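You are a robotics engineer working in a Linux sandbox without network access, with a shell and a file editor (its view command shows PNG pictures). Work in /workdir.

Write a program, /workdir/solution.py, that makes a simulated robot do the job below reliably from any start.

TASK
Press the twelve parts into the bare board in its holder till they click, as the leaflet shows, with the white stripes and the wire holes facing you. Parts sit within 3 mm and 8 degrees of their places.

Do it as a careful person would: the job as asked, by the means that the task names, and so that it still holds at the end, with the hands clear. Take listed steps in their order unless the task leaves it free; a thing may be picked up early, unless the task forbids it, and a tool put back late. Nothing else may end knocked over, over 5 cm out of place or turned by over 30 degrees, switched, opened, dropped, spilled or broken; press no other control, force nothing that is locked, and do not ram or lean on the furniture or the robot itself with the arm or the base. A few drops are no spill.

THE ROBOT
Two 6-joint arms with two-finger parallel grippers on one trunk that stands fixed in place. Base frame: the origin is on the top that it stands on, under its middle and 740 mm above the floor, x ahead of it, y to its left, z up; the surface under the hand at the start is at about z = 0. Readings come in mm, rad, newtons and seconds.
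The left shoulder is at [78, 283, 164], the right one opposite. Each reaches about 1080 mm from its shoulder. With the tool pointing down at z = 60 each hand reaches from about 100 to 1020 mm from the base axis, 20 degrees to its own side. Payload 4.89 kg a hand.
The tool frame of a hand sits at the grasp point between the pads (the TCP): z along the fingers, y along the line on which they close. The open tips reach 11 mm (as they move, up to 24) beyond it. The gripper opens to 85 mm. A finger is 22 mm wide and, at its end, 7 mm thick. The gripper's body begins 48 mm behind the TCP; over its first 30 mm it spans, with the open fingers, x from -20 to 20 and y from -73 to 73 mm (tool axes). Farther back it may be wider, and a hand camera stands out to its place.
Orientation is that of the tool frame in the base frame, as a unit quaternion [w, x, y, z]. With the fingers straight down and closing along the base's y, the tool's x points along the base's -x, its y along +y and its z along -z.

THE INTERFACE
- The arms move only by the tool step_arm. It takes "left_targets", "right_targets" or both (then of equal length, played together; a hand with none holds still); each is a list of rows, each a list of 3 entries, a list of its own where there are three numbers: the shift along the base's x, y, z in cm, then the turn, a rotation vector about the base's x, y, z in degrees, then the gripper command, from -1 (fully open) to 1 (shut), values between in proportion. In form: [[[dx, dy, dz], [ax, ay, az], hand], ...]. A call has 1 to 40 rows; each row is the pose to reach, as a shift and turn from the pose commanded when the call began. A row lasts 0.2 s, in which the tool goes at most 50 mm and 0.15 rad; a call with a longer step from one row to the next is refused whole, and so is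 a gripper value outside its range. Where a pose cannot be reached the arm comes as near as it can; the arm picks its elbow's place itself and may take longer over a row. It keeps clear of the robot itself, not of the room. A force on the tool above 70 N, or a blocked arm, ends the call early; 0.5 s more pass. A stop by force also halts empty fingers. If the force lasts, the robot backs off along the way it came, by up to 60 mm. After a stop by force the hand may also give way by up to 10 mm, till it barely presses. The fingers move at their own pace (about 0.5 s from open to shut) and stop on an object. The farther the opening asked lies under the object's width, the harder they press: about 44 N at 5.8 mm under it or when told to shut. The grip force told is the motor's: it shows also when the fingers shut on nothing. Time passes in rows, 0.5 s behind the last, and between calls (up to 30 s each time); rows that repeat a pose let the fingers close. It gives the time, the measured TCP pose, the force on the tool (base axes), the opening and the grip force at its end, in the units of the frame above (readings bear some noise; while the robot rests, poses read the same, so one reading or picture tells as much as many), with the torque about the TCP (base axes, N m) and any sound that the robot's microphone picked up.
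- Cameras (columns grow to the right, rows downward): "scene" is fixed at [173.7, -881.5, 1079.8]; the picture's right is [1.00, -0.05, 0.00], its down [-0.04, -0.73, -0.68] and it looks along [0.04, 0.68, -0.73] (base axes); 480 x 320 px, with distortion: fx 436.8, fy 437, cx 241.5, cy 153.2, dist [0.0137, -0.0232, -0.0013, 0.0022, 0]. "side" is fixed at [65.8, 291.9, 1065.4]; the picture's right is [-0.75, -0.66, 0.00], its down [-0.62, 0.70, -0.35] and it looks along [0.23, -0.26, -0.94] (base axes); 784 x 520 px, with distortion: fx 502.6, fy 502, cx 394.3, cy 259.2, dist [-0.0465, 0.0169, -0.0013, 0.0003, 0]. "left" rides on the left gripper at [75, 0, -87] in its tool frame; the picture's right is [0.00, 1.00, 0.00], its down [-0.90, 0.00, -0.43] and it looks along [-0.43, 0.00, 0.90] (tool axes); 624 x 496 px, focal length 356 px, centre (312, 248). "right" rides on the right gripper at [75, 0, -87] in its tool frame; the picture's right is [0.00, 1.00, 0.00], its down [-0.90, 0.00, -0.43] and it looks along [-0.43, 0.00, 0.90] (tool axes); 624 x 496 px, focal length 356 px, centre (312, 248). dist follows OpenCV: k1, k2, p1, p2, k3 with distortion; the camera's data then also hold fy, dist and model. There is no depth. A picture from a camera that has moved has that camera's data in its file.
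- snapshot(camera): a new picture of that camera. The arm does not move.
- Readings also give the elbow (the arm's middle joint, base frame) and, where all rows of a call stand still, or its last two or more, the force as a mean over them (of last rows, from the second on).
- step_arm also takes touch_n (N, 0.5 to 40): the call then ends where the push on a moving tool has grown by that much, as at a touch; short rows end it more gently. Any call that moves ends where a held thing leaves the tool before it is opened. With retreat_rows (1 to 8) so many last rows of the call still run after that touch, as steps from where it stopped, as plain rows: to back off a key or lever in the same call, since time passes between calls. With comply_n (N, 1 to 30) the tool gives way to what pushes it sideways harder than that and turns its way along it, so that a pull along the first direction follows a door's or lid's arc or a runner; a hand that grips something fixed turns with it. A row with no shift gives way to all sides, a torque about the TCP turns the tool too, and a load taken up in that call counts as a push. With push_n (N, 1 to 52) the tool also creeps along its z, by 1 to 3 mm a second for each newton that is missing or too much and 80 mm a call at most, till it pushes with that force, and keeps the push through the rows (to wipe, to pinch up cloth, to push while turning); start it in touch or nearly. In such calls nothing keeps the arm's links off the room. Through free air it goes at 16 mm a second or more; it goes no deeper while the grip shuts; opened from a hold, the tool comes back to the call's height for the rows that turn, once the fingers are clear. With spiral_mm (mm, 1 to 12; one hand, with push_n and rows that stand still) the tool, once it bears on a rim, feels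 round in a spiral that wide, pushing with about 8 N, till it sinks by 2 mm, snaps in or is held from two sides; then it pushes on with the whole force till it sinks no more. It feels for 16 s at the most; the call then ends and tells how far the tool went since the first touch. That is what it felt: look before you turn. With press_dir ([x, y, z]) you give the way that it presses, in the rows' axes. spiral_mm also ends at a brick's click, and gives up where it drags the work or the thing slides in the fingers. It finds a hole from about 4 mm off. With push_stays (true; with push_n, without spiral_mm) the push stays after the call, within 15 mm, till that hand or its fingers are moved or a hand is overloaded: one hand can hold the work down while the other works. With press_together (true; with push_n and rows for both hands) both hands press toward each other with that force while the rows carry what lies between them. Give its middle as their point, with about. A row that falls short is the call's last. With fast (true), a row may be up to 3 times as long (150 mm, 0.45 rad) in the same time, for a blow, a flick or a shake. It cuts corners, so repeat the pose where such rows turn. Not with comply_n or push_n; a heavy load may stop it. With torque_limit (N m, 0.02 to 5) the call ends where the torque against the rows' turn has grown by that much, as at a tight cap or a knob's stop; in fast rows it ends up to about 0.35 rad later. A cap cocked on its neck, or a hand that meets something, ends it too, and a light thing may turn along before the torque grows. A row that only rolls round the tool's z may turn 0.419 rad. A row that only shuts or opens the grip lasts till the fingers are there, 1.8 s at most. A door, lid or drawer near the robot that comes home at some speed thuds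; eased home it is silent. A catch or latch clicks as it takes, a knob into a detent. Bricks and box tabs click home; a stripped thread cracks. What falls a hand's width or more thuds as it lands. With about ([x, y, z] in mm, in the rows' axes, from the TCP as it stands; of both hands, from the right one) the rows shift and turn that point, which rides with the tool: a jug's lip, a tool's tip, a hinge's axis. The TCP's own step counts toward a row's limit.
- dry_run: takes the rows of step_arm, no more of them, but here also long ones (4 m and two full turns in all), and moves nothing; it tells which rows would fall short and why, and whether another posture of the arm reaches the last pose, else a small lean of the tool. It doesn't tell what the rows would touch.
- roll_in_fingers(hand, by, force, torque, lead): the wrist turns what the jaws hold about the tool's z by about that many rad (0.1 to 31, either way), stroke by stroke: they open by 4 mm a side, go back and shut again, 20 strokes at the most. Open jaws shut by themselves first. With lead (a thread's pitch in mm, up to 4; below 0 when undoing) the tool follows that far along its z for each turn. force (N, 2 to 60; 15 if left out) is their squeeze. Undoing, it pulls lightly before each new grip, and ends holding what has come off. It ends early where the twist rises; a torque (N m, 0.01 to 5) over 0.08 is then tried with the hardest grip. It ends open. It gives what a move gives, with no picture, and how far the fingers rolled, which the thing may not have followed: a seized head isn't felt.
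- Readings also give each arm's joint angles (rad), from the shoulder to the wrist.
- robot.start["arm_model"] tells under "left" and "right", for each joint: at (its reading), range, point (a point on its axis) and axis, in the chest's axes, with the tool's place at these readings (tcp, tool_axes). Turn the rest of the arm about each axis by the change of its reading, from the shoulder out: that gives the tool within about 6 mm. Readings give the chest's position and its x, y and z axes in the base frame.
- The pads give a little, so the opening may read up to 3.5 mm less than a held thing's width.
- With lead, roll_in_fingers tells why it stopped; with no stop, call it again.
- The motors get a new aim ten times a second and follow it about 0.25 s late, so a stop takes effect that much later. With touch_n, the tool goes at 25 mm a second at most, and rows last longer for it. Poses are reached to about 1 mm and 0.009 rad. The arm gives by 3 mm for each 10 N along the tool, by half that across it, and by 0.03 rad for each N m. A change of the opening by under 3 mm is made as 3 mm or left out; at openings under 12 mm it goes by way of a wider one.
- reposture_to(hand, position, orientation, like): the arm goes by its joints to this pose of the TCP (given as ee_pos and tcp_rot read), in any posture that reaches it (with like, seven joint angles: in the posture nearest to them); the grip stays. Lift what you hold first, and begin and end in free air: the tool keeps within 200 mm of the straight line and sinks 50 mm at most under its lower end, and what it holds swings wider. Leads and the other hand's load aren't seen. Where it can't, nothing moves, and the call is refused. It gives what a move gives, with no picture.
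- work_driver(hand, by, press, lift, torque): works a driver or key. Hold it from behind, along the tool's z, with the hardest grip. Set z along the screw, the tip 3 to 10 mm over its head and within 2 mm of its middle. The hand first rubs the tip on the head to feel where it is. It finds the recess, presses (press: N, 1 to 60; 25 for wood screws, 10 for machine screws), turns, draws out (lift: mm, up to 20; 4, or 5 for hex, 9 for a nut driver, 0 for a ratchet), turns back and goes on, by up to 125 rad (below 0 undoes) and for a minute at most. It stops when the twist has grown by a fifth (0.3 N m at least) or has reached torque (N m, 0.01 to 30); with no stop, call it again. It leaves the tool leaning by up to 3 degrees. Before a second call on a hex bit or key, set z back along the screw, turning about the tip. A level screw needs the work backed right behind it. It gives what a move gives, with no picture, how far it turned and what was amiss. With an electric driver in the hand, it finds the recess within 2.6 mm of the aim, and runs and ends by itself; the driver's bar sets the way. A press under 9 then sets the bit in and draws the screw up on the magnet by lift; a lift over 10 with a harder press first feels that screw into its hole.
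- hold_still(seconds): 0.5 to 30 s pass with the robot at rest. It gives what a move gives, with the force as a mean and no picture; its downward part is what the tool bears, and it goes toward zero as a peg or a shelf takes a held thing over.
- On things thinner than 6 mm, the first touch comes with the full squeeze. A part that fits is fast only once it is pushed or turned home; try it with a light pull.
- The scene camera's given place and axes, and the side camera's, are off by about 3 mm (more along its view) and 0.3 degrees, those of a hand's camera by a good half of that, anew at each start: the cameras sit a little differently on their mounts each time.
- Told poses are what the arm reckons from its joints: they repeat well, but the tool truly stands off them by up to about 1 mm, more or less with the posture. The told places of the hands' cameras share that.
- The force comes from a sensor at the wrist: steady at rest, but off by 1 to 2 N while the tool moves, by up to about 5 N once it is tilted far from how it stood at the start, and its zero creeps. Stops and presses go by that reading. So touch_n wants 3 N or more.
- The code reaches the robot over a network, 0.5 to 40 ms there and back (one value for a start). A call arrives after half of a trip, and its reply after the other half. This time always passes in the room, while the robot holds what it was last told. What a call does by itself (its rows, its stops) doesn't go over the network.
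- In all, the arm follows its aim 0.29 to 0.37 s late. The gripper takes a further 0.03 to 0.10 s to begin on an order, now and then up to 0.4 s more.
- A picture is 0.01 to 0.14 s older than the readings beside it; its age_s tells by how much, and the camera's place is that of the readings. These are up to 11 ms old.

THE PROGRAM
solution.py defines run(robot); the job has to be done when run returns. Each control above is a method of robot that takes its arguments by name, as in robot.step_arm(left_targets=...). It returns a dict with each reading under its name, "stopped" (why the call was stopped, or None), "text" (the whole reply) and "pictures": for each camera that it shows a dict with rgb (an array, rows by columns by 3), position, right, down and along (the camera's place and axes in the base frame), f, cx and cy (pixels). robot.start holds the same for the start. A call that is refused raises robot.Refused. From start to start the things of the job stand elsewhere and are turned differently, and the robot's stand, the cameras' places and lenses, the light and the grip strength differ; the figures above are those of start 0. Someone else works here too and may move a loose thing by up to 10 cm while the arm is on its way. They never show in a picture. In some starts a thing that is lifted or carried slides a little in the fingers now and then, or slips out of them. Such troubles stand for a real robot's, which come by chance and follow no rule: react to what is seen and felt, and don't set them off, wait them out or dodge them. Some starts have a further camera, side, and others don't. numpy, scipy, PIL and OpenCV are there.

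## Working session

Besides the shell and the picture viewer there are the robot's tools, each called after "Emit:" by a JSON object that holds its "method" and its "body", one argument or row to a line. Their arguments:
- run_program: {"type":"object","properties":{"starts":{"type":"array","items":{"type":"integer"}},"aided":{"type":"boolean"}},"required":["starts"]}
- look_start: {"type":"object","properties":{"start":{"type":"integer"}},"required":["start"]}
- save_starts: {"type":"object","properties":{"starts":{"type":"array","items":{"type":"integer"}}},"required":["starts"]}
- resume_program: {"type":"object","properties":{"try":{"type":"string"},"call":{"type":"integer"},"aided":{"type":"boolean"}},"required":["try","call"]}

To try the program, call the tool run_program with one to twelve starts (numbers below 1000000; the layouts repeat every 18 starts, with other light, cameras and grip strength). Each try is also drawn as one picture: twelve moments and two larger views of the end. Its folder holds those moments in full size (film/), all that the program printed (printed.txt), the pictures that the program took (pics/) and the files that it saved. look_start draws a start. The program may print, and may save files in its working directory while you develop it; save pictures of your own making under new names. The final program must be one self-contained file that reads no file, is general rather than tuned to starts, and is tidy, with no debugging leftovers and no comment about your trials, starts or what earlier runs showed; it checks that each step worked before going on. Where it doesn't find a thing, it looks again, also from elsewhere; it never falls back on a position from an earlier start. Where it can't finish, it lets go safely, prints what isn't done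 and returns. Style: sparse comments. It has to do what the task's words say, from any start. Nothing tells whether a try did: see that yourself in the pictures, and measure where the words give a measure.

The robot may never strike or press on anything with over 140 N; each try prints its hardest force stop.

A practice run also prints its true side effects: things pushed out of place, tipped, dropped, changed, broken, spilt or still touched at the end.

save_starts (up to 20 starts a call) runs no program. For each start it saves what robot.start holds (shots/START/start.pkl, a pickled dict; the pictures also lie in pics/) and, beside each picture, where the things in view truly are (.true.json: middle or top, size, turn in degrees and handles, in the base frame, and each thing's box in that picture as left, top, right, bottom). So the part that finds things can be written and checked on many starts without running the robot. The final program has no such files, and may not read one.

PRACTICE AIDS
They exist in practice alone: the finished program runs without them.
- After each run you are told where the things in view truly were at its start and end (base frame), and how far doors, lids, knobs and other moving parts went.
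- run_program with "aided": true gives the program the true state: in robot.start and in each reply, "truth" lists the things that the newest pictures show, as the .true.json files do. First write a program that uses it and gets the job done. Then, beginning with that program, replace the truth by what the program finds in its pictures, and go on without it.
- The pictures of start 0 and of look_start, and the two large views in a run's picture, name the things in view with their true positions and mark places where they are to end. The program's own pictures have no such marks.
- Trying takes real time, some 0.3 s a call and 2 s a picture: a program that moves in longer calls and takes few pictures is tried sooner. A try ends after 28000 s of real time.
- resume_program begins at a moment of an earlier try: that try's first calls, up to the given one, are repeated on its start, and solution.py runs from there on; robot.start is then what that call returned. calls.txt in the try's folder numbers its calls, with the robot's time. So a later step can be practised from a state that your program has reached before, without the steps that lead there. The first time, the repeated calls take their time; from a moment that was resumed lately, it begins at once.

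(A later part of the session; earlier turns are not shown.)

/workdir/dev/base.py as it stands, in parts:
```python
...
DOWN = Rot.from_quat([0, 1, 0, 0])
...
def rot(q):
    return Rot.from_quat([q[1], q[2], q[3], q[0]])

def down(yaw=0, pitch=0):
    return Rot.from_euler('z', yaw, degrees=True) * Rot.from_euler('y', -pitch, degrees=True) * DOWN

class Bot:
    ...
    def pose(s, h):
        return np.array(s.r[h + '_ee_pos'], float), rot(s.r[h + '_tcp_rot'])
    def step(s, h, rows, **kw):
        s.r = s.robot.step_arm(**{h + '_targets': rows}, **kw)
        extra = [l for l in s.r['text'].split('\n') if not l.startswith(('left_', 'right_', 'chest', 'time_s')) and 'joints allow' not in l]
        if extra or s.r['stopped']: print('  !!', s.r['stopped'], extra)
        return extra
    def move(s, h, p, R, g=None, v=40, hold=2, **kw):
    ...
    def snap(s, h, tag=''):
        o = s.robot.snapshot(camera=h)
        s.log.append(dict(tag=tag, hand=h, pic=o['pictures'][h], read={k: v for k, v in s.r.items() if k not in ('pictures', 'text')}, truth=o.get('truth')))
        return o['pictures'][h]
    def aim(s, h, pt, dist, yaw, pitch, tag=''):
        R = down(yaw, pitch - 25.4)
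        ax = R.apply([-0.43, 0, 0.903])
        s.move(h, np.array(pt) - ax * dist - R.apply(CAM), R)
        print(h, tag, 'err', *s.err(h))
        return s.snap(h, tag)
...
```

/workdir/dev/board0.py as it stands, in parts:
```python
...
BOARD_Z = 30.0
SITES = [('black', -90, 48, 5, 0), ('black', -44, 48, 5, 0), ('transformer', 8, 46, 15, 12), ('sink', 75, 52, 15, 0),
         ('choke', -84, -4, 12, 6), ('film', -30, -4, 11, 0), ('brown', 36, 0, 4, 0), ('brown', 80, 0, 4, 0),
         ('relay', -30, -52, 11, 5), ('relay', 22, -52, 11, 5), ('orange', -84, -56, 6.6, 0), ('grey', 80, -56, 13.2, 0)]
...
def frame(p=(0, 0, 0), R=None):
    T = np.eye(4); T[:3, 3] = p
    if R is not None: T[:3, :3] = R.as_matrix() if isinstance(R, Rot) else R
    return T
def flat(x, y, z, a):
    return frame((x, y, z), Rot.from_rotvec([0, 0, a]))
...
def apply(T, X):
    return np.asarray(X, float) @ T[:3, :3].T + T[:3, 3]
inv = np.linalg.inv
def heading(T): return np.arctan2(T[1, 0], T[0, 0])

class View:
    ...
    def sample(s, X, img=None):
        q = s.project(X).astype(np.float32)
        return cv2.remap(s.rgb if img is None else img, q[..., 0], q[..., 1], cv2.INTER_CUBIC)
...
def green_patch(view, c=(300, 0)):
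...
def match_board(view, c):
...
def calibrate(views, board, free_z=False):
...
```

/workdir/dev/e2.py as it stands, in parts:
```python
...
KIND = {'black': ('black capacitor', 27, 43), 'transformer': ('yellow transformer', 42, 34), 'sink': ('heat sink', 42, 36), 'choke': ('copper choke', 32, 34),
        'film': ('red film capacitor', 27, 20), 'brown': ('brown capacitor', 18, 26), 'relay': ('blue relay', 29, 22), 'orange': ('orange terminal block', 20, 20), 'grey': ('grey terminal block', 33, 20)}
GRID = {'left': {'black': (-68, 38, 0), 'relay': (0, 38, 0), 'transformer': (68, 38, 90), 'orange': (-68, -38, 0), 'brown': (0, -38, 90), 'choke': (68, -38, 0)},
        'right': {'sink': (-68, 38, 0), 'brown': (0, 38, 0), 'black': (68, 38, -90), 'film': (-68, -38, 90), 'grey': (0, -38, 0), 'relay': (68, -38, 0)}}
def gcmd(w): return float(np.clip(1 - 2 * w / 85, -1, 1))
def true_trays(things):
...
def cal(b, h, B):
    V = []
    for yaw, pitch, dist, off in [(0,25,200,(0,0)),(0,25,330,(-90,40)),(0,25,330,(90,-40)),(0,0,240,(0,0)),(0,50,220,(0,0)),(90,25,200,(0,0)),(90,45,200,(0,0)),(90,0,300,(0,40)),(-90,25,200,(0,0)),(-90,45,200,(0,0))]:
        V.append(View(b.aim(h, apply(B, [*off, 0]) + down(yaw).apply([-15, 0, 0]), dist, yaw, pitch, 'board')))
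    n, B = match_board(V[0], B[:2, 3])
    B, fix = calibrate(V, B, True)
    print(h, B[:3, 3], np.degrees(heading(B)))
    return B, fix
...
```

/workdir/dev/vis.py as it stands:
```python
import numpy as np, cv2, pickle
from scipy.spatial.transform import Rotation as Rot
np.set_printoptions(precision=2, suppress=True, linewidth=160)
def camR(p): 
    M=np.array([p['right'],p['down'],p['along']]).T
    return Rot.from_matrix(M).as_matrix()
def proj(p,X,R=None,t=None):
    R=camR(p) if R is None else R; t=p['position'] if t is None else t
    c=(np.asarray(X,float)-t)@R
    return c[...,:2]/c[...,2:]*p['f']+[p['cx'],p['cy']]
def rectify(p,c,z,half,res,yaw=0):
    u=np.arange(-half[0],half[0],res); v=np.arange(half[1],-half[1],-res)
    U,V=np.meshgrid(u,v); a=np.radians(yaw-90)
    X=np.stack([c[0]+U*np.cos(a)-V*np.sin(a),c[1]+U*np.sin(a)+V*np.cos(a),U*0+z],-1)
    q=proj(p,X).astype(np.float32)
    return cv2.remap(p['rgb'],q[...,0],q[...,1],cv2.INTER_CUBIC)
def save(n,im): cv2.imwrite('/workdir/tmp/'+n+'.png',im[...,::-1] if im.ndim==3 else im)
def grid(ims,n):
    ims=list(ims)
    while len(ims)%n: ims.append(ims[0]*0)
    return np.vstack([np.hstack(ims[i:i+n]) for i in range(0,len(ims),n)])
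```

View /workdir/tmp/a.png

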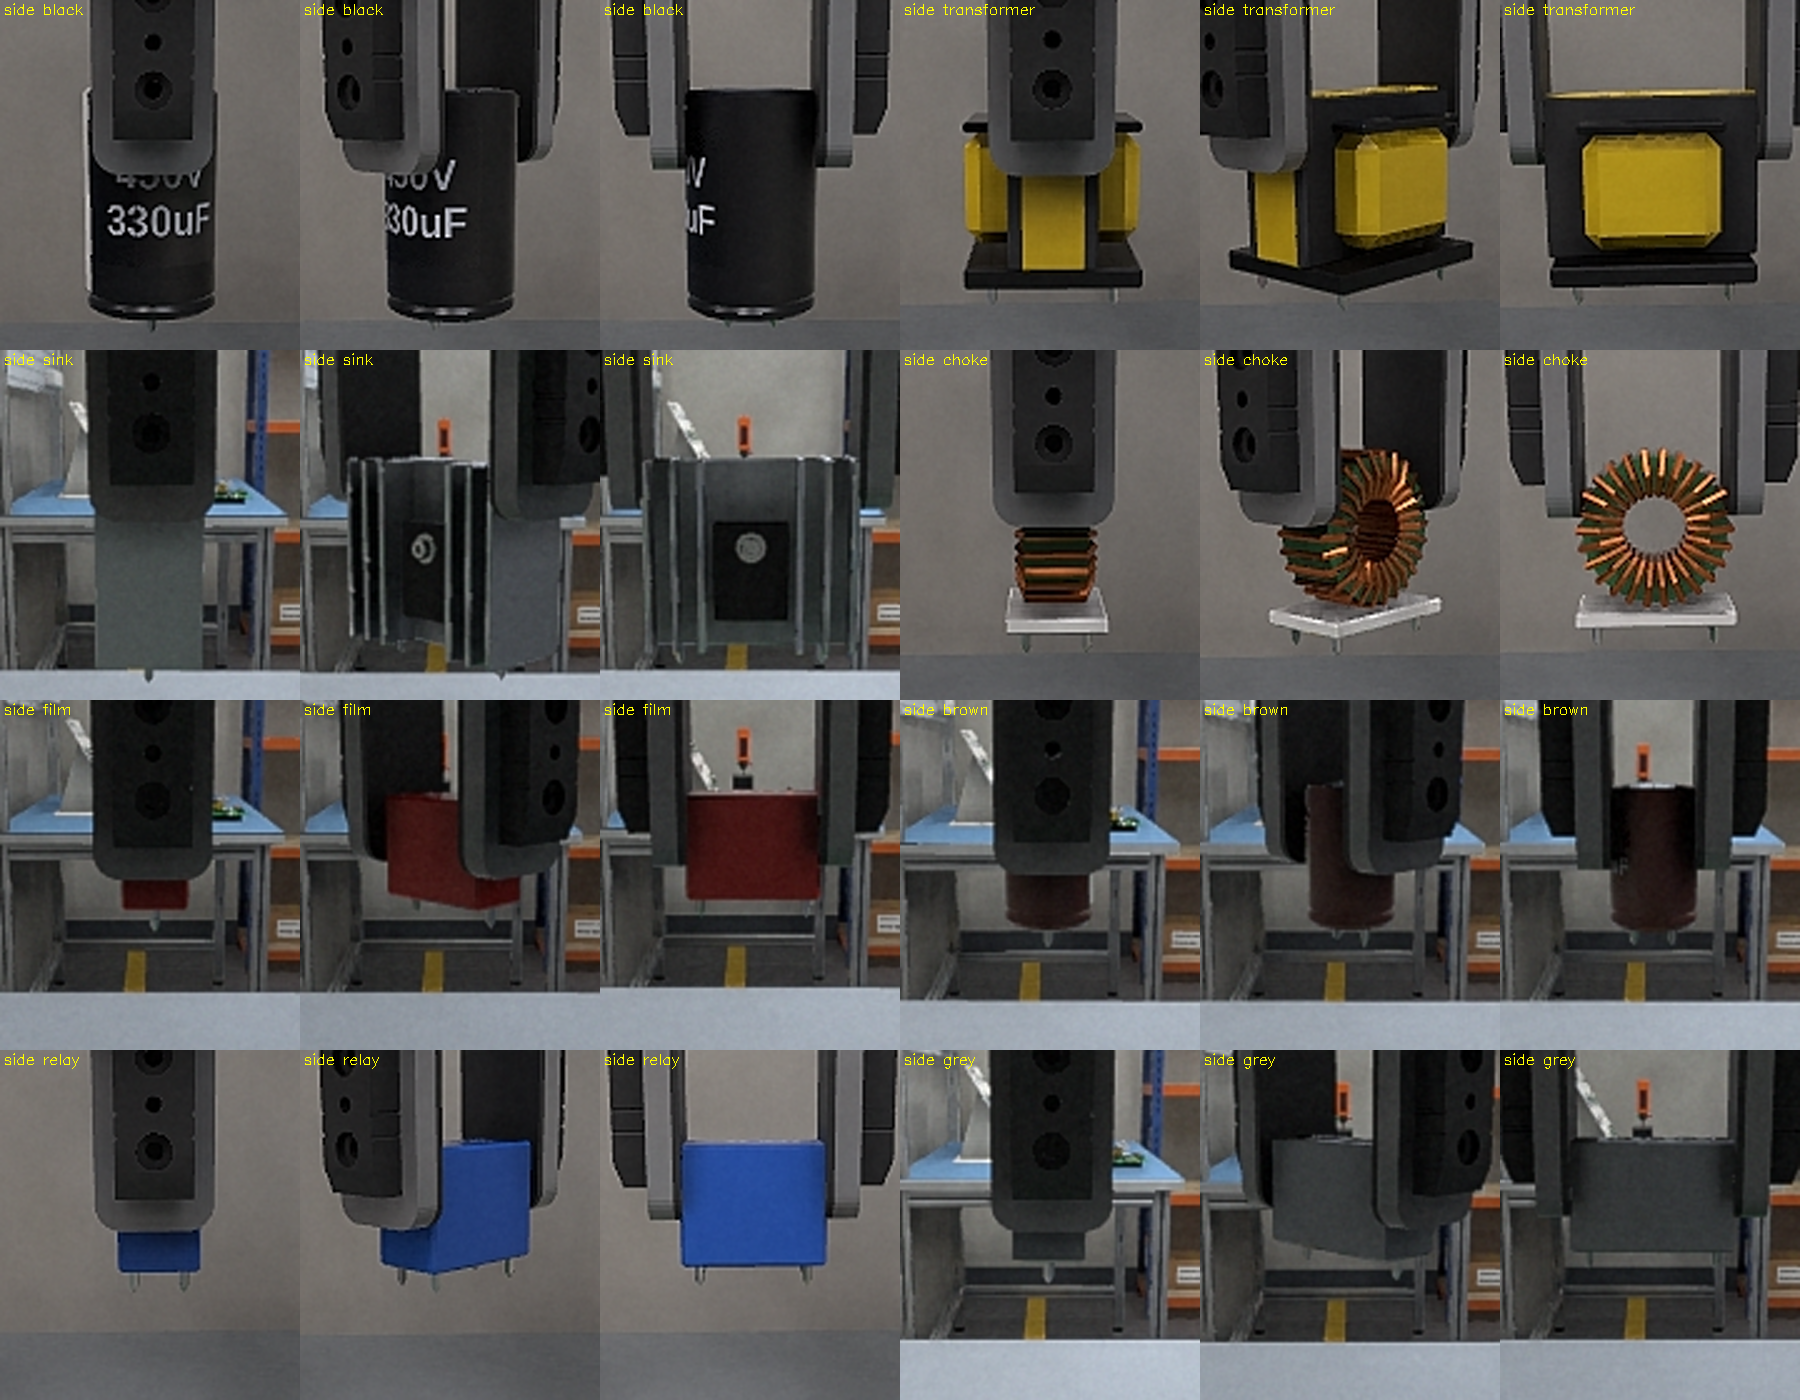

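View /workdir/tmp/b.png

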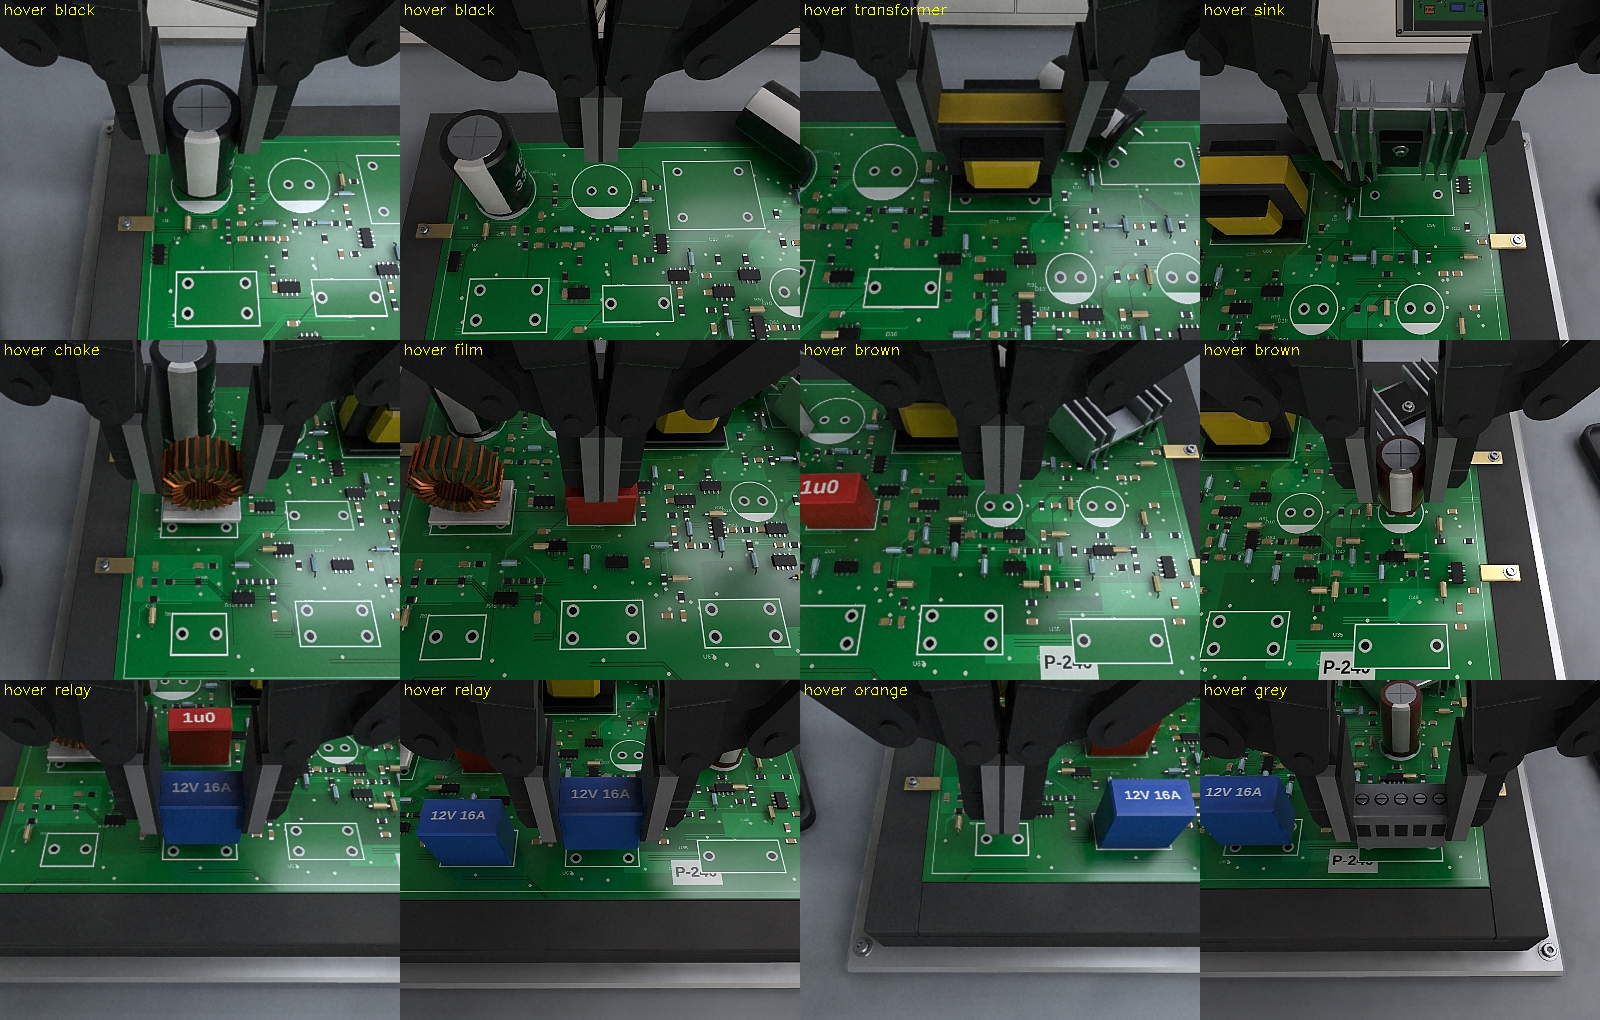

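```bash
cd /workdir; cat > tmp/t.py <<'EOF'
exec(open('dev/base.py').read()); exec(open('dev/board0.py').read())
import sys; sys.path.insert(0,'dev')
from vis import save, grid
L=pickle.load(open('runs/004_start8/log.pkl','rb')); Bs,trays=pickle.load(open('runs/004_start8/cal.pkl','rb'))
S=[l for l in L if l['tag'].startswith('side')]
def sheet(l,ax,off,lo,hi,half,res,step):
    o='left' if l['hand']=='right' else 'right'
    T=frame(l['read'][o+'_ee_pos'],rot(l['read'][o+'_tcp_rot']))
    v=View(l['pic'],Bs[l['hand']][1])
    U,Z=np.meshgrid(np.arange(-half,half,res),np.arange(lo,hi,res))
    X=np.stack([U,0*U+off,Z] if ax=='x' else [0*U+off,U,Z],-1)
    im=v.sample(apply(T,X)); im=(255*(im/255.)**.6).astype(np.uint8)
    for u in range(-200,200,step):
        i=round((u+half)/res); j=round((u-lo)/res)
        if 0<=i<im.shape[1]: im[::4,i]=(0,255,255); cv2.putText(im,str(u),(i,12),0,.35,(255,255,0))
        if 0<=j<im.shape[0]: im[j,::4]=(0,255,255); cv2.putText(im,str(u),(0,j),0,.35,(255,255,0))
    return im
save('a',grid([sheet(S[k],ax,0,-130,50,110,.35,20) for k,ax in [(8,'y'),(6,'x'),(23,'y'),(21,'x'),(5,'y'),(26,'y')]],3))
EOF
python3 tmp/t.py
```

```text
(no output)
```

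View /workdir/tmp/a.png

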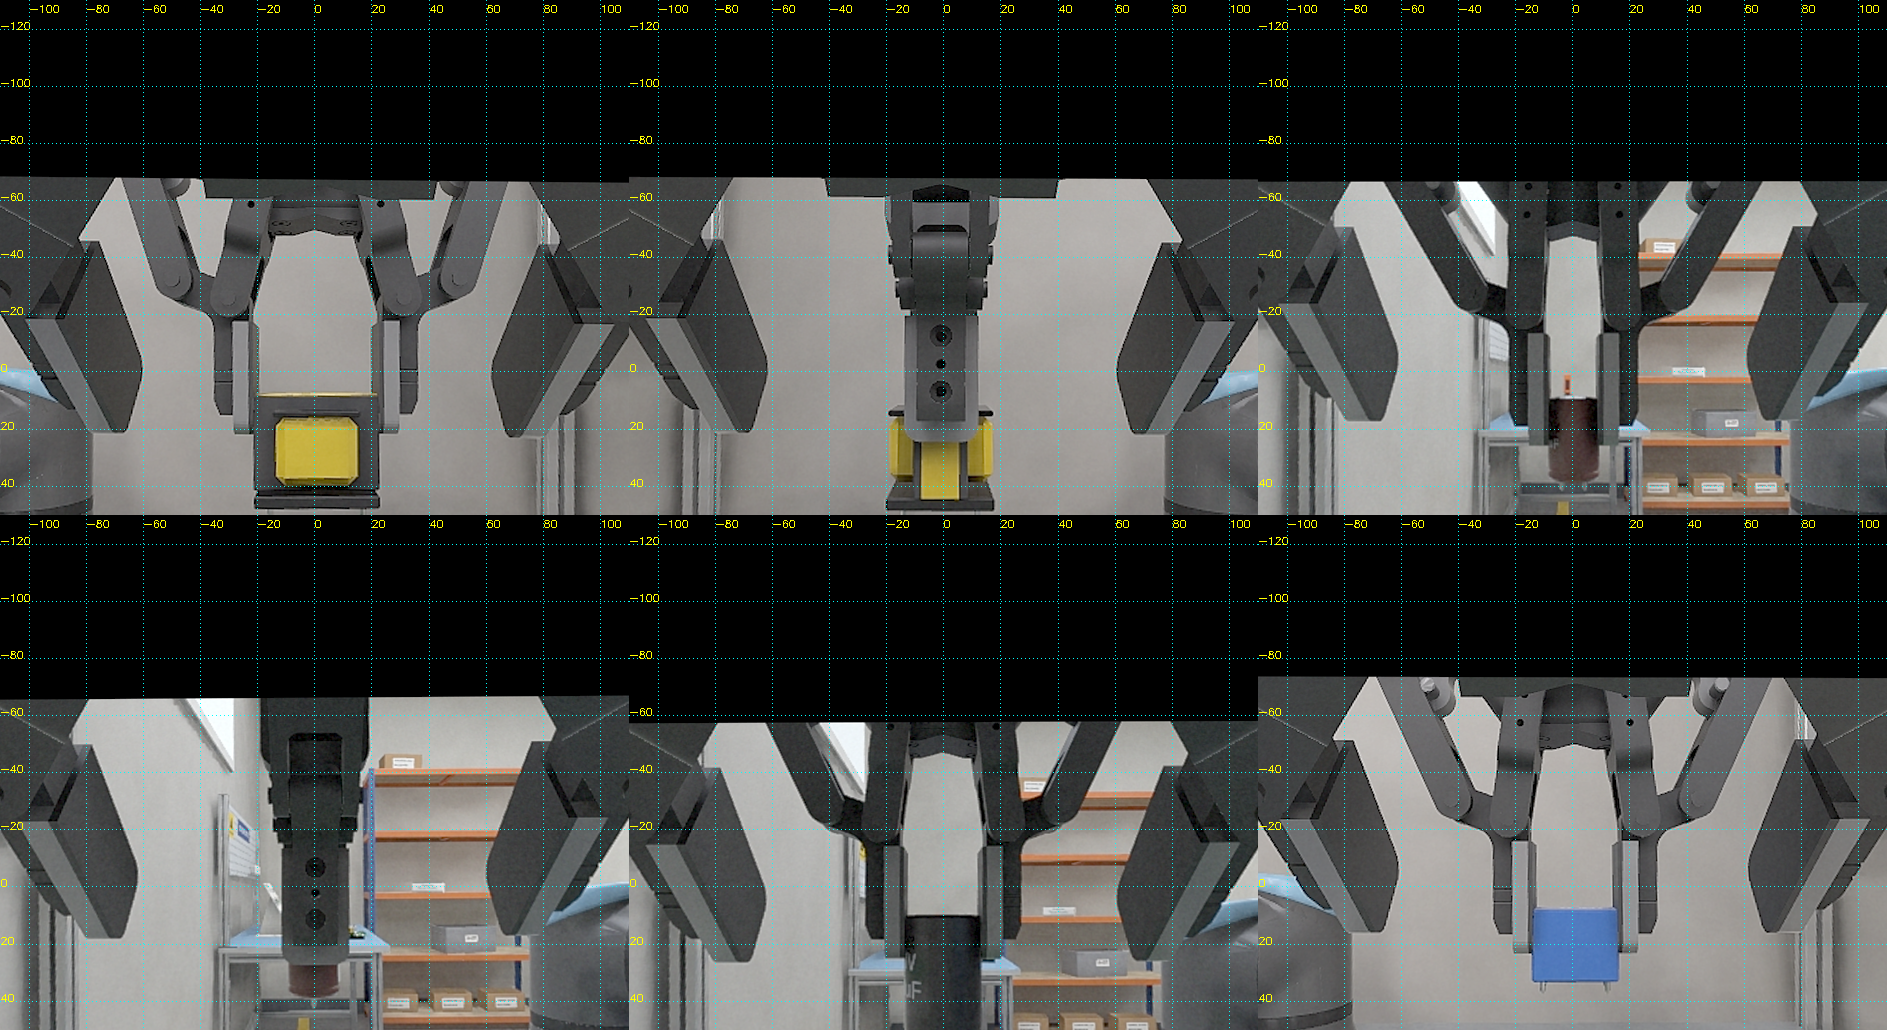

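```bash
cd /workdir; cat > tmp/t.py <<'EOF'
exec(open('dev/base.py').read()); exec(open('dev/board0.py').read())
import sys; sys.path.insert(0,'dev')
from vis import save, grid
L=pickle.load(open('runs/004_start8/log.pkl','rb')); Bs,trays=pickle.load(open('runs/004_start8/cal.pkl','rb'))
S=[l for l in L if l['tag'].startswith('side')]
def sheet(l,ax,off,z0,own=False):
    half=25;res=.11;step=5;lo=-8;hi=42
    o=l['hand'] if own else 'left' if l['hand']=='right' else 'right'
    T=frame(l['read'][o+'_ee_pos'],rot(l['read'][o+'_tcp_rot']))
    v=View(l['pic'],Bs[l['hand']][1])
    e=apply(inv(T),v.T[:3,3])
    U,Z=np.meshgrid(np.arange(-half,half,res),np.arange(hi,lo,-res))
    X=np.stack([U,0*U+off*np.sign(e[1]),z0-Z] if ax=='x' else [0*U+off*np.sign(e[0]),U,z0-Z] if ax=='y' else [17-Z,U,0*U+z0-off],-1)
    im=v.sample(apply(T,X)); im=(255*(im/255.)**.55).astype(np.uint8)
    for u in range(-200,200,step):
        i=round((u+half)/res); j=round((hi-u)/res)
        if 0<=i<im.shape[1]: im[::6,i]=(0,255,255); cv2.putText(im,str(u),(i,12),0,.35,(255,255,0))
        if 0<=j<im.shape[0]: im[j,::6]=(0,255,255); cv2.putText(im,str(u),(0,j),0,.35,(255,255,0))
    return im
H=[l for l in L if l['tag'].startswith('hover')]
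save('a',grid([sheet(S[8],'y',8.5,45),sheet(S[8],'y',17,45),sheet(S[6],'x',21,45),sheet(S[6],'x',13,45),
 sheet(S[11],'y',10,47),sheet(S[14],'y',7,45),sheet(S[12],'x',8,45),sheet(H[3],'z',38,47,1),
 sheet(H[11],'y',7,31,1),sheet(H[11],'z',22,31,1),sheet(H[0],'z',45,54,1),sheet(H[7],'z',28,37,1)],4))
EOF
python3 tmp/t.py
```

```text
(no output)
```

View /workdir/tmp/a.png

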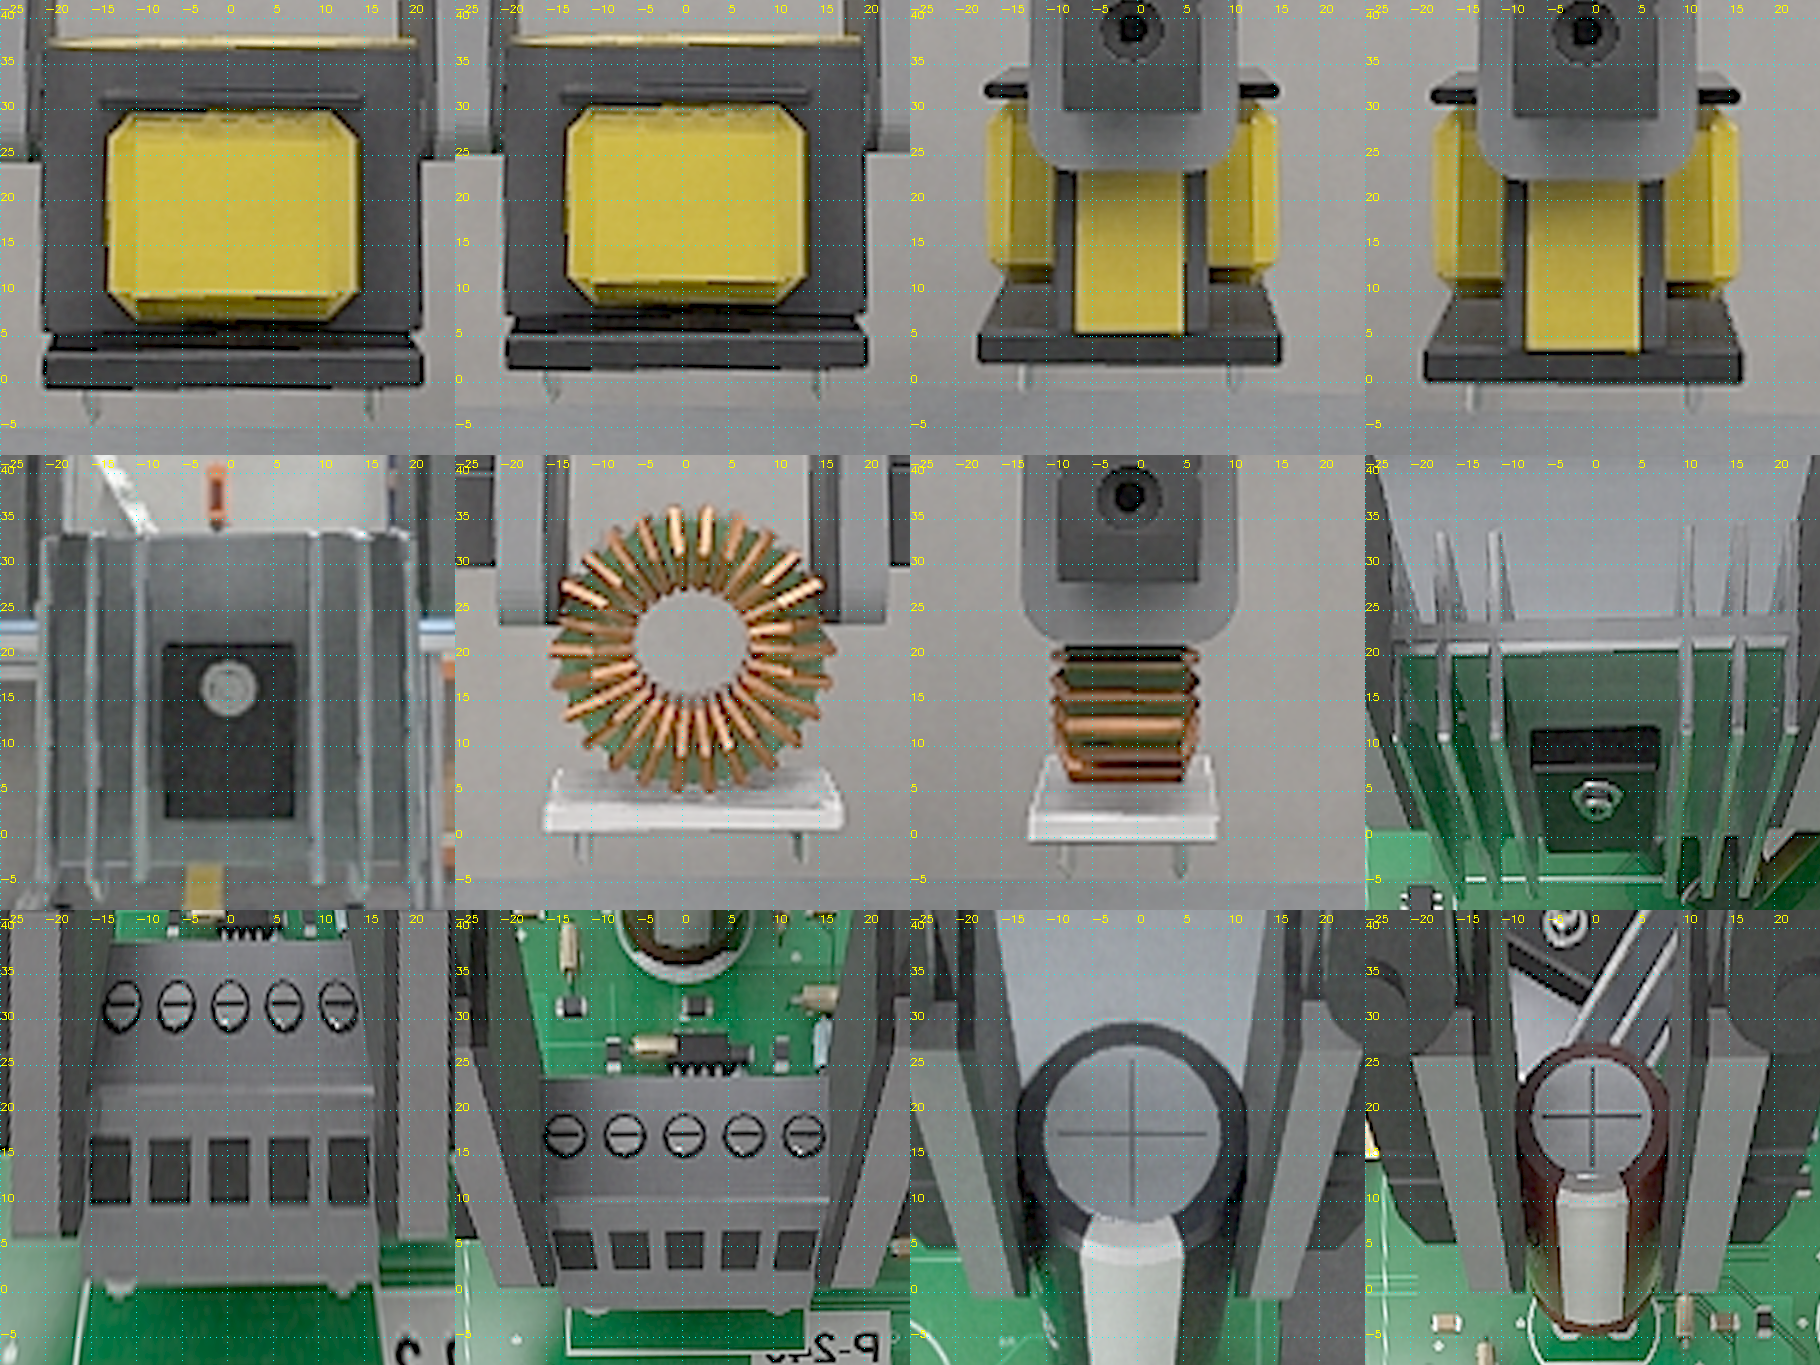

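```bash
cd /workdir; sed -n '1,/^def cal(/p' dev/e2.py | head -n -1 > dev/truth0.py; cat > dev/e3.py <<'EOF'
def dry(b, h, poses, g=0):
    p0, R0 = b.cmd[h]
    rows = [[list((np.array(p) - p0) / 10), list(np.degrees((R * R0.inv()).as_rotvec())), g] for p, R in poses]
    return b.robot.dry_run(**{h + '_targets': rows})
def run(robot):
    b = Bot(robot)
    trays = true_trays(robot.start['truth'])
    PARK = {'left': [400, 450, 330], 'right': [400, -450, 330]}
    for h in PARK:
        b.move(h, [*b.cmd[h][0][:2], 350], DOWN); b.move(h, PARK[h], DOWN)
    o = dry(b, 'left', [([400, 400, 50], DOWN), ([300, 400, 50], DOWN), ([200, 400, 50], DOWN), ([400, 400, 50], DOWN)]); print(o)
    o = dry(b, 'left', [([400, 400, 50], down(100)), ([400, 400, 50], down(179)), ([400, 400, 50], down(-100))]); print(o)
    o = dry(b, 'left', [([400, 400, 50], down(-100)), ([400, 400, 50], down(-179)), ([400, 400, 50], down(100))]); print(o)
    o = dry(b, 'left', [([400, 400, 50], DOWN)]); print(o)
    c = green_patch(View(b.aim('right', [300, -50, 30], 420, 0, 10, 'over')))
    B = flat(*c, BOARD_Z, -np.pi / 2); Bs = {}
    for h in ('right', 'left'):
        V = [View(b.aim(h, apply(B, [0, 0, 0]) + down(yaw).apply([-15, 0, 0]), dist, yaw, 25.4, 'board')) for yaw, dist in [(0, 220), (90, 200), (-90, 200)]]
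        Bs[h] = calibrate(V, match_board(V[0], B[:2, 3])[1])
        b.move(h, PARK[h], DOWN)
    pickle.dump((Bs, trays), open('cal.pkl', 'wb'))
    order = ['left', 'right', 'left', 'right', 'left', 'right', 'left', 'right', 'left', 'right', 'left', 'right']
    offs = [(0,0,0),(2,0,0),(0,2,0),(-2,1,0),(1.5,1.5,0),(0,0,180),(0,0,180),(0,0,12),(0,-3,0),(0,0,4),(0,0,0),(1,0,180)]
    for (k, x, y, _, _), h, off in list(zip(SITES, order, offs)):
        if k == 'orange': continue
        g = GRID[h][k]; P = trays[h] @ flat(g[0], g[1], 11, np.radians(g[2]))
        yaw = np.degrees(heading(P)) + 90; yaw = (yaw + 180) % 360 - 180
        if off[2] == 180 and k != 'grey': yaw -= 180 * np.sign(yaw)
        name, w, H = KIND[k]; H += 2
        zt = H + 24 - 16
        print('==', k, h, off)
        b.move(h, [*P[:2, 3], 130], down(yaw), g=gcmd(w + 24))
        b.move(h, [*P[:2, 3], 11 + zt + 35], down(yaw)); b.snap(h, 'pre ' + k)
        b.move(h, [*P[:2, 3], 11 + zt], down(yaw), v=15)
        b.move(h, [*P[:2, 3], 11 + zt], down(yaw), g=1, hold=4); b.snap(h, 'grip ' + k)
        b.move(h, [*P[:2, 3], 130], down(yaw), v=25)
        B = Bs[h][0]; p = apply(B, [x + off[0], y + off[1], 0]); R = down(np.degrees(heading(B)) + 90 + (off[2] if off[2] < 90 else 165 * (k == 'grey')))
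        b.move(h, [p[0], p[1], 130], R)
        if k == 'grey':
            R = down(15) * R; b.move(h, [p[0], p[1], 130], R)
        b.move(h, [p[0], p[1], 30 + zt + 10], R); b.snap(h, 'hover ' + k)
        t = b.r['time_s']
        b.move(h, [p[0], p[1], 30 + zt + 6], R)
        b.step(h, [[[0, 0, 0], [0, 0, 0], 1]] * 3, push_n=22, spiral_mm=4)
        print(b.pose(h)[0] - [p[0], p[1], 30 + zt], b.r[h + '_wrist_force'], b.r[h + '_wrist_torque'], b.r['time_s'] - t)
        b.snap(h, 'in ' + k); b.cmd[h] = b.pose(h)
        b.move(h, b.pose(h)[0], R, g=gcmd(w + 12), hold=3)
        b.move(h, [p[0], p[1], 130], R); b.snap(h, 'after ' + k)
        b.move(h, PARK[h], down(20) if k == 'grey' else DOWN, g=-1)
        b.save()
EOF
cat dev/base.py dev/board0.py dev/truth0.py dev/e3.py > solution.py
```

```text
(no output)
```

Emit:
{"method": "run_program", "body": {
  "starts": [3],
  "aided": true
}}

```text
start 3: the program ran to its end; ended at 337 s after 212 calls; force stops 1, the hardest at 70 N; side effects: none; picture: runs/005_start3/film.png
truly, at the start (base frame, mm): black capacitor middle [320.0, 428.0, 31.0], turned -73.0 degrees; black capacitor middle [333.0, -336.0, 31.0], turned -155.0 degrees; yellow transformer middle [359.0, 298.0, 27.0], turned 17.0 degrees; heat sink middle [275.0, -213.0, 28.0], turned -65.0 degrees; copper choke middle [286.0, 276.0, 26.0], turned -73.0 degrees; red film capacitor middle [207.0, -245.0, 19.0], turned 25.0 degrees; brown capacitor middle [266.0, 341.0, 23.0], turned 17.0 degrees; brown capacitor middle [304.0, -274.0, 23.0], turned -65.0 degrees; blue relay middle [339.0, 363.0, 21.0], turned -73.0 degrees; blue relay middle [264.0, -368.0, 21.0], turned -65.0 degrees; orange terminal block middle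 [247.0, 407.0, 20.0], turned -73.0 degrees; grey terminal block middle [235.0, -307.0, 20.0], turned -65.0 degrees; leaflet middle [554.0, 8.0, 133.0], turned -83.0 degrees; left parts tray middle [303.0, 352.0, 6.0], turned -73.0 degrees; right parts tray middle [270.0, -291.0, 6.0], turned -65.0 degrees
truly, at the end (base frame, mm): black capacitor middle [358.0, 110.0, 50.0], turned -89.0 degrees; black capacitor middle [358.0, 64.0, 50.0], turned -90.0 degrees; yellow transformer middle [356.0, 12.0, 46.0], turned -90.0 degrees; heat sink middle [362.0, -55.0, 47.0], turned -90.0 degrees; copper choke middle [306.0, 104.0, 45.0], turned -90.0 degrees; red film capacitor middle [306.0, 50.0, 38.0], turned 90.0 degrees; brown capacitor middle [310.0, -16.0, 42.0], turned 90.0 degrees; brown capacitor middle [310.0, -60.0, 42.0], turned -84.0 degrees; blue relay middle [258.0, 50.0, 40.0], turned -90.0 degrees; blue relay middle [264.0, -368.0, 21.0], turned -65.0 degrees; orange terminal block middle [247.0, 407.0, 20.0], turned -73.0 degrees; grey terminal block middle [235.0, -307.0, 20.0], turned -65.0 degrees; left parts tray middle [303.0, 352.0, 6.0], turned -73.0 degrees; right parts tray middle [270.0, -291.0, 6.0], turned -65.0 degrees
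as the arm can: row 1 (row 1: the arm would meet the robot's body; short by 12.0 mm and 0.0 rad)", 'stops so far: 1, the hardest at 70 N']
  !! None ["right hand out of reach, approached as far as the arm can: row 1 (row 1: the arm would meet the robot's body; short by 23.0 mm and 0.0 rad)", 'stops so far: 1, the hardest at 70 N']
  !! None ['stops so far: 1, the hardest at 70 N']
  !! None ['stops so far: 1, the hardest at 70 N']
  !! None ["right hand out of reach, approached as far as the arm can: row 11 (row 11: the arm would meet the robot's body; short by 0.0 mm and 0.105 rad)", 'stops so far: 1, the hardest at 70 N']
  !! None ["right hand out of reach, approached as far as the arm can: row 1 (row 1: the arm would meet the robot's body; short by 5.0 mm and 0.14 rad)", 'stops so far: 1, the hardest at 70 N']
  !! None ["right hand out of reach, approached as far as the arm can: row 1 (row 1: the arm would meet the robot's body; short by 5.0 mm and 0.14 rad)", 'stops so far: 1, the hardest at 70 N']
  !! stopped in row 3 (right hand): the arm was blocked (forearm on something outside); the commanded pose is now the measured one ['the right forearm leant on something, up to 73 N', 'hardest press of base, trunk or arm so far: 69 N', 'stops so far: 2, the hardest at 70 N', 'stopped in row 3 (right hand): the arm was blocked (forearm on something outside); the commanded pose is now the measured one']
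[47.73  7.21 62.6 ] [2.1, 1.3, 1.8] [-0.22, 0.34, -0.03] 6.099999999999966
  !! stopped in row 2 (right hand): the arm was blocked (forearm on something outside); the commanded pose is now the measured one ["right hand out of reach, approached as far as the arm can: row 1 (row 1: the arm would meet the robot's body; short by 0.0 mm and 0.052 rad)", 'the right forearm leant on something, up to 40 N', 'hardest press of base, trunk or arm so far: 69 N', 'stops so far: 3, the hardest at 70 N', 'stopped in row 2 (right hand): the arm was blocked (forearm on something outside); the commanded pose is now the measured one']
  !! None ["right hand out of reach, approached as far as the arm can: row 1 (row 1: the arm would meet the robot's body; short by 4.0 mm and 0.14 rad)", 'the right forearm leant on something, up to 6 N', 'hardest press of base, trunk or arm so far: 69 N', 'stops so far: 3, the hardest at 70 N']
  !! None ['the right forearm leant on something, up to 6 N', 'hardest press of base, trunk or arm so far: 69 N', 'stops so far: 3, the hardest at 70 N']
```

```bash
cd /workdir; grep -v " err " runs/005_start3/printed.txt | cut -c1-700 | head -48
```

```text
{'stopped': None, 'text': "left hand would fall short: row 3, 4 (row 3: the arm would meet the robot's body; short by 89.0 mm and 0.0 rad; another posture of the arm reaches the last pose)", 'left hand would fall short': "row 3, 4 (row 3: the arm would meet the robot's body; short by 89.0 mm and 0.0 rad; another posture of the arm reaches the last pose)", 'truth': [{'name': 'black capacitor', 'centre': [320.0, 428.0, 31.0], 'size': [27.0, 27.0, 49.0], 'yaw': -73.0, 'tilt': 0, 'foot_top_z': [7.0, 56.0]}, {'name': 'black capacitor', 'centre': [333.0, -336.0, 31.0], 'size': [27.0, 27.0, 49.0], 'yaw': -155.0, 'tilt':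 0, 'foot_top_z': [7.0, 56.0]}, {'name': 'yellow transformer', 'centre': [359.0,
{'stopped': None, 'text': 'every row is in reach', 'every row is in reach': '', 'truth': [{'name': 'black capacitor', 'centre': [320.0, 428.0, 31.0], 'size': [27.0, 27.0, 49.0], 'yaw': -73.0, 'tilt': 0, 'foot_top_z': [7.0, 56.0]}, {'name': 'black capacitor', 'centre': [333.0, -336.0, 31.0], 'size': [27.0, 27.0, 49.0], 'yaw': -155.0, 'tilt': 0, 'foot_top_z': [7.0, 56.0]}, {'name': 'yellow transformer', 'centre': [359.0, 298.0, 27.0], 'size': [42.0, 34.0, 40.0], 'yaw': 17.0, 'tilt': 0, 'foot_top_z': [7.0, 47.0]}, {'name': 'heat sink', 'centre': [275.0, -213.0, 28.0], 'size': [42.0, 20.0, 42.0], 'yaw': -65.0, 'tilt': 0, 'foot_top_z': [7.0, 49.0]}, {'name': 'copper choke', 'centre': [286.0, 276.
{'stopped': None, 'text': 'left hand would fall short: row 2, 3 (row 2: joint 6 at its end (1 is at the shoulder); short by 1.0 mm and 0.419 rad; another posture of the arm reaches the last pose)', 'left hand would fall short': 'row 2, 3 (row 2: joint 6 at its end (1 is at the shoulder); short by 1.0 mm and 0.419 rad; another posture of the arm reaches the last pose)', 'truth': [{'name': 'black capacitor', 'centre': [320.0, 428.0, 31.0], 'size': [27.0, 27.0, 49.0], 'yaw': -73.0, 'tilt': 0, 'foot_top_z': [7.0, 56.0]}, {'name': 'black capacitor', 'centre': [333.0, -336.0, 31.0], 'size': [27.0, 27.0, 49.0], 'yaw': -155.0, 'tilt': 0, 'foot_top_z': [7.0, 56.0]}, {'name': 'yellow transformer', 'ce
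{'stopped': None, 'text': 'every row is in reach', 'every row is in reach': '', 'truth': [{'name': 'black capacitor', 'centre': [320.0, 428.0, 31.0], 'size': [27.0, 27.0, 49.0], 'yaw': -73.0, 'tilt': 0, 'foot_top_z': [7.0, 56.0]}, {'name': 'black capacitor', 'centre': [333.0, -336.0, 31.0], 'size': [27.0, 27.0, 49.0], 'yaw': -155.0, 'tilt': 0, 'foot_top_z': [7.0, 56.0]}, {'name': 'yellow transformer', 'centre': [359.0, 298.0, 27.0], 'size': [42.0, 34.0, 40.0], 'yaw': 17.0, 'tilt': 0, 'foot_top_z': [7.0, 47.0]}, {'name': 'heat sink', 'centre': [275.0, -213.0, 28.0], 'size': [42.0, 20.0, 42.0], 'yaw': -65.0, 'tilt': 0, 'foot_top_z': [7.0, 49.0]}, {'name': 'copper choke', 'centre': [286.0, 276.
cal [32, 14, 14] [-3.21 -0.94  1.81 -0.01  1.96 -1.74 -0.99 -1.04  1.46  0.26] 0.15502830864632694
cal [32, 32, 32] [-1.49  0.58  1.72 -0.03  0.97  0.54 -1.28  0.22  0.35 -0.17] 0.4135064802412345
== black left (0, 0, 0)
  !! stopped in row 3 (left hand): it sank and bears again, or is held from two sides; the commanded pose is now the measured one ['the left tool went since the first touch: [-0.8, 0.9, -1.5]', 'heard: snap', 'stopped in row 3 (left hand): it sank and bears again, or is held from two sides; the commanded pose is now the measured one']
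[-1.26  1.03 -0.4 ] [-0.3, -2.0, 1.7] [0.06, 0.01, 0.04] 10.099999999999994
== black right (2, 0, 0)
  !! stopped in row 3 (right hand): it sank and bears again, or is held from two sides; the commanded pose is now the measured one ['the right tool went since the first touch: [-0.4, 1.5, -4.4]', 'heard: snap', 'stopped in row 3 (right hand): it sank and bears again, or is held from two sides; the commanded pose is now the measured one']
[-0.49  1.64  0.5 ] [-0.4, 0.1, 1.5] [0.05, 0.01, 0.01] 4.5
== transformer left (0, 2, 0)
  !! stopped in row 3 (left hand): it sank and bears again, or is held from two sides; the commanded pose is now the measured one ['the left tool went since the first touch: [-2.0, 0.3, -4.4]', 'heard: snap', 'stopped in row 3 (left hand): it sank and bears again, or is held from two sides; the commanded pose is now the measured one']
[-2.13  0.43 -0.3 ] [-0.6, -0.6, 1.9] [0.04, -0.12, 0.05] 6.700000000000003
== sink right (-2, 1, 0)
  !! stopped in row 3 (right hand): it sank and bears again, or is held from two sides; the commanded pose is now the measured one ['the right tool went since the first touch: [-1.9, -2.2, -4.5]', 'heard: snap', 'stopped in row 3 (right hand): it sank and bears again, or is held from two sides; the commanded pose is now the measured one']
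[-2.17 -2.36  0.5 ] [1.1, -0.5, 1.8] [0.13, 0.07, 0.0] 5.900000000000006
== choke left (1.5, 1.5, 0)
  !! stopped in row 3 (left hand): it sank and bears again, or is held from two sides; the commanded pose is now the measured one ['the left tool went since the first touch: [-2.0, 2.3, -4.4]', 'heard: snap', 'stopped in row 3 (left hand): it sank and bears again, or is held from two sides; the commanded pose is now the measured one']
[-2.45  1.82  0.6 ] [-0.4, -0.3, 1.6] [0.06, -0.04, 0.02] 5.799999999999983
== film right (0, 0, 180)
  !! None ["right hand out of reach, approached as far as the arm can: row 3 (row 3: the arm would meet the robot's body; short by 9.0 mm and 0.0 rad)"]
  !! None ["right hand out of reach, approached as far as the arm can: row 1 (row 1: the arm would meet the robot's body; short by 9.0 mm and 0.0 rad)"]
  !! stopped in row 3 (right hand): it sank and bears again, or is held from two sides; the commanded pose is now the measured one ['the right tool went since the first touch: [-0.7, -1.7, -1.4]', 'heard: snap', 'stopped in row 3 (right hand): it sank and bears again, or is held from two sides; the commanded pose is now the measured one']
[-0.9  -1.42  8.8 ] [1.1, 0.6, 1.1] [-0.11, 0.07, -0.01] 7.0
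== brown left (0, 0, 180)
  !! None ["left hand out of reach, approached as far as the arm can: row 3 (row 3: the arm would meet the robot's body; short by 10.0 mm and 0.0 rad)"]
  !! None ["left hand out of reach, approached as far as the arm can: row 1 (row 1: the arm would meet the robot's body; short by 10.0 mm and 0.0 rad)"]
  !! stopped in row 3 (left hand): it sank and bears again, or is held from two sides; the commanded pose is now the measured one ['the left tool went since the first touch: [-3.0, 0.8, -4.5]', 'heard: snap', 'stopped in row 3 (left hand): it sank and bears again, or is held from two sides; the commanded pose is now the measured one']
[-2.22  0.62  9.2 ] [-1.3, -0.7, 2.0] [0.07, -0.08, 0.01] 4.300000000000011
== brown right (0, 0, 12)
  !! stopped in row 3 (right hand): it sank and bears again, or is held from two sides; the commanded pose is now the measured one ['the right tool went since the first touch: [-2.3, 0.2, -4.8]', 'heard: snap', 'stopped in row 3 (right hand): it sank and bears again, or is held from two sides; the commanded pose is now the measured one']
[-2.17  0.38 -0.1 ] [1.5, -0.5, 0.9] [0.07, 0.11, 0.03] 13.599999999999994
== relay left (0, -3, 0)
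  !! stopped in row 3 (left hand): it sank and bears again, or is held from two sides; the commanded pose is now the measured one ['the left tool went since the first touch: [1.5, 0.4, -4.4]', 'heard: snap', 'stopped in row 3 (left hand): it sank and bears again, or is held from two sides; the commanded pose is now the measured one']
[ 1.86  0.4  -0.1 ] [-0.4, 0.3, 1.7] [-0.09, -0.09, 0.01] 4.800000000000011
== relay right (0, 0, 4)
  !! None ["right hand out of reach, approached as far as the arm can: row 2 (row 2: the arm would meet the robot's body; short by 10.0 mm and 0.0 rad)"]
  !! None ["right hand out of reach, approached as far as the arm can: row 1 (row 1: the arm would meet the robot's body; short by 22.0 mm and 0.0 rad)"]
  !! stopped in row 3 (right hand): the force on the tool passed its limit at 70 N (the readings are from after the stop); the commanded pose is now the measured one ['the right tool went since the first touch: [0.7, -3.8, 0.0]', 'stops so far: 1, the hardest at 70 N', 'stopped in row 3 (right hand): the force on the tool passed its limit at 70 N (the readings are from after the stop); the commanded pose is now the measured one']
[ 0.27 -3.89 -8.  ] [0.2, 0.5, 1.4] [0.01, 0.04, 0.0] 9.899999999999977
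  !! None ['stops so far: 1, the hardest at 70 N']
  !! None ['stops so far: 1, the hardest at 70 N']
  !! None ['stops so far: 1, the hardest at 70 N']
== grey right (1, 0, 180)
  !! None ['stops so far: 1, the hardest at 70 N']
  !! None ["right hand out of reach, approached as far as the arm can: row 2 (row 2: the arm would meet the robot's body; short by 11.0 mm and 0.0 rad)", 'stops so far: 1, the hardest at 70 N']
```

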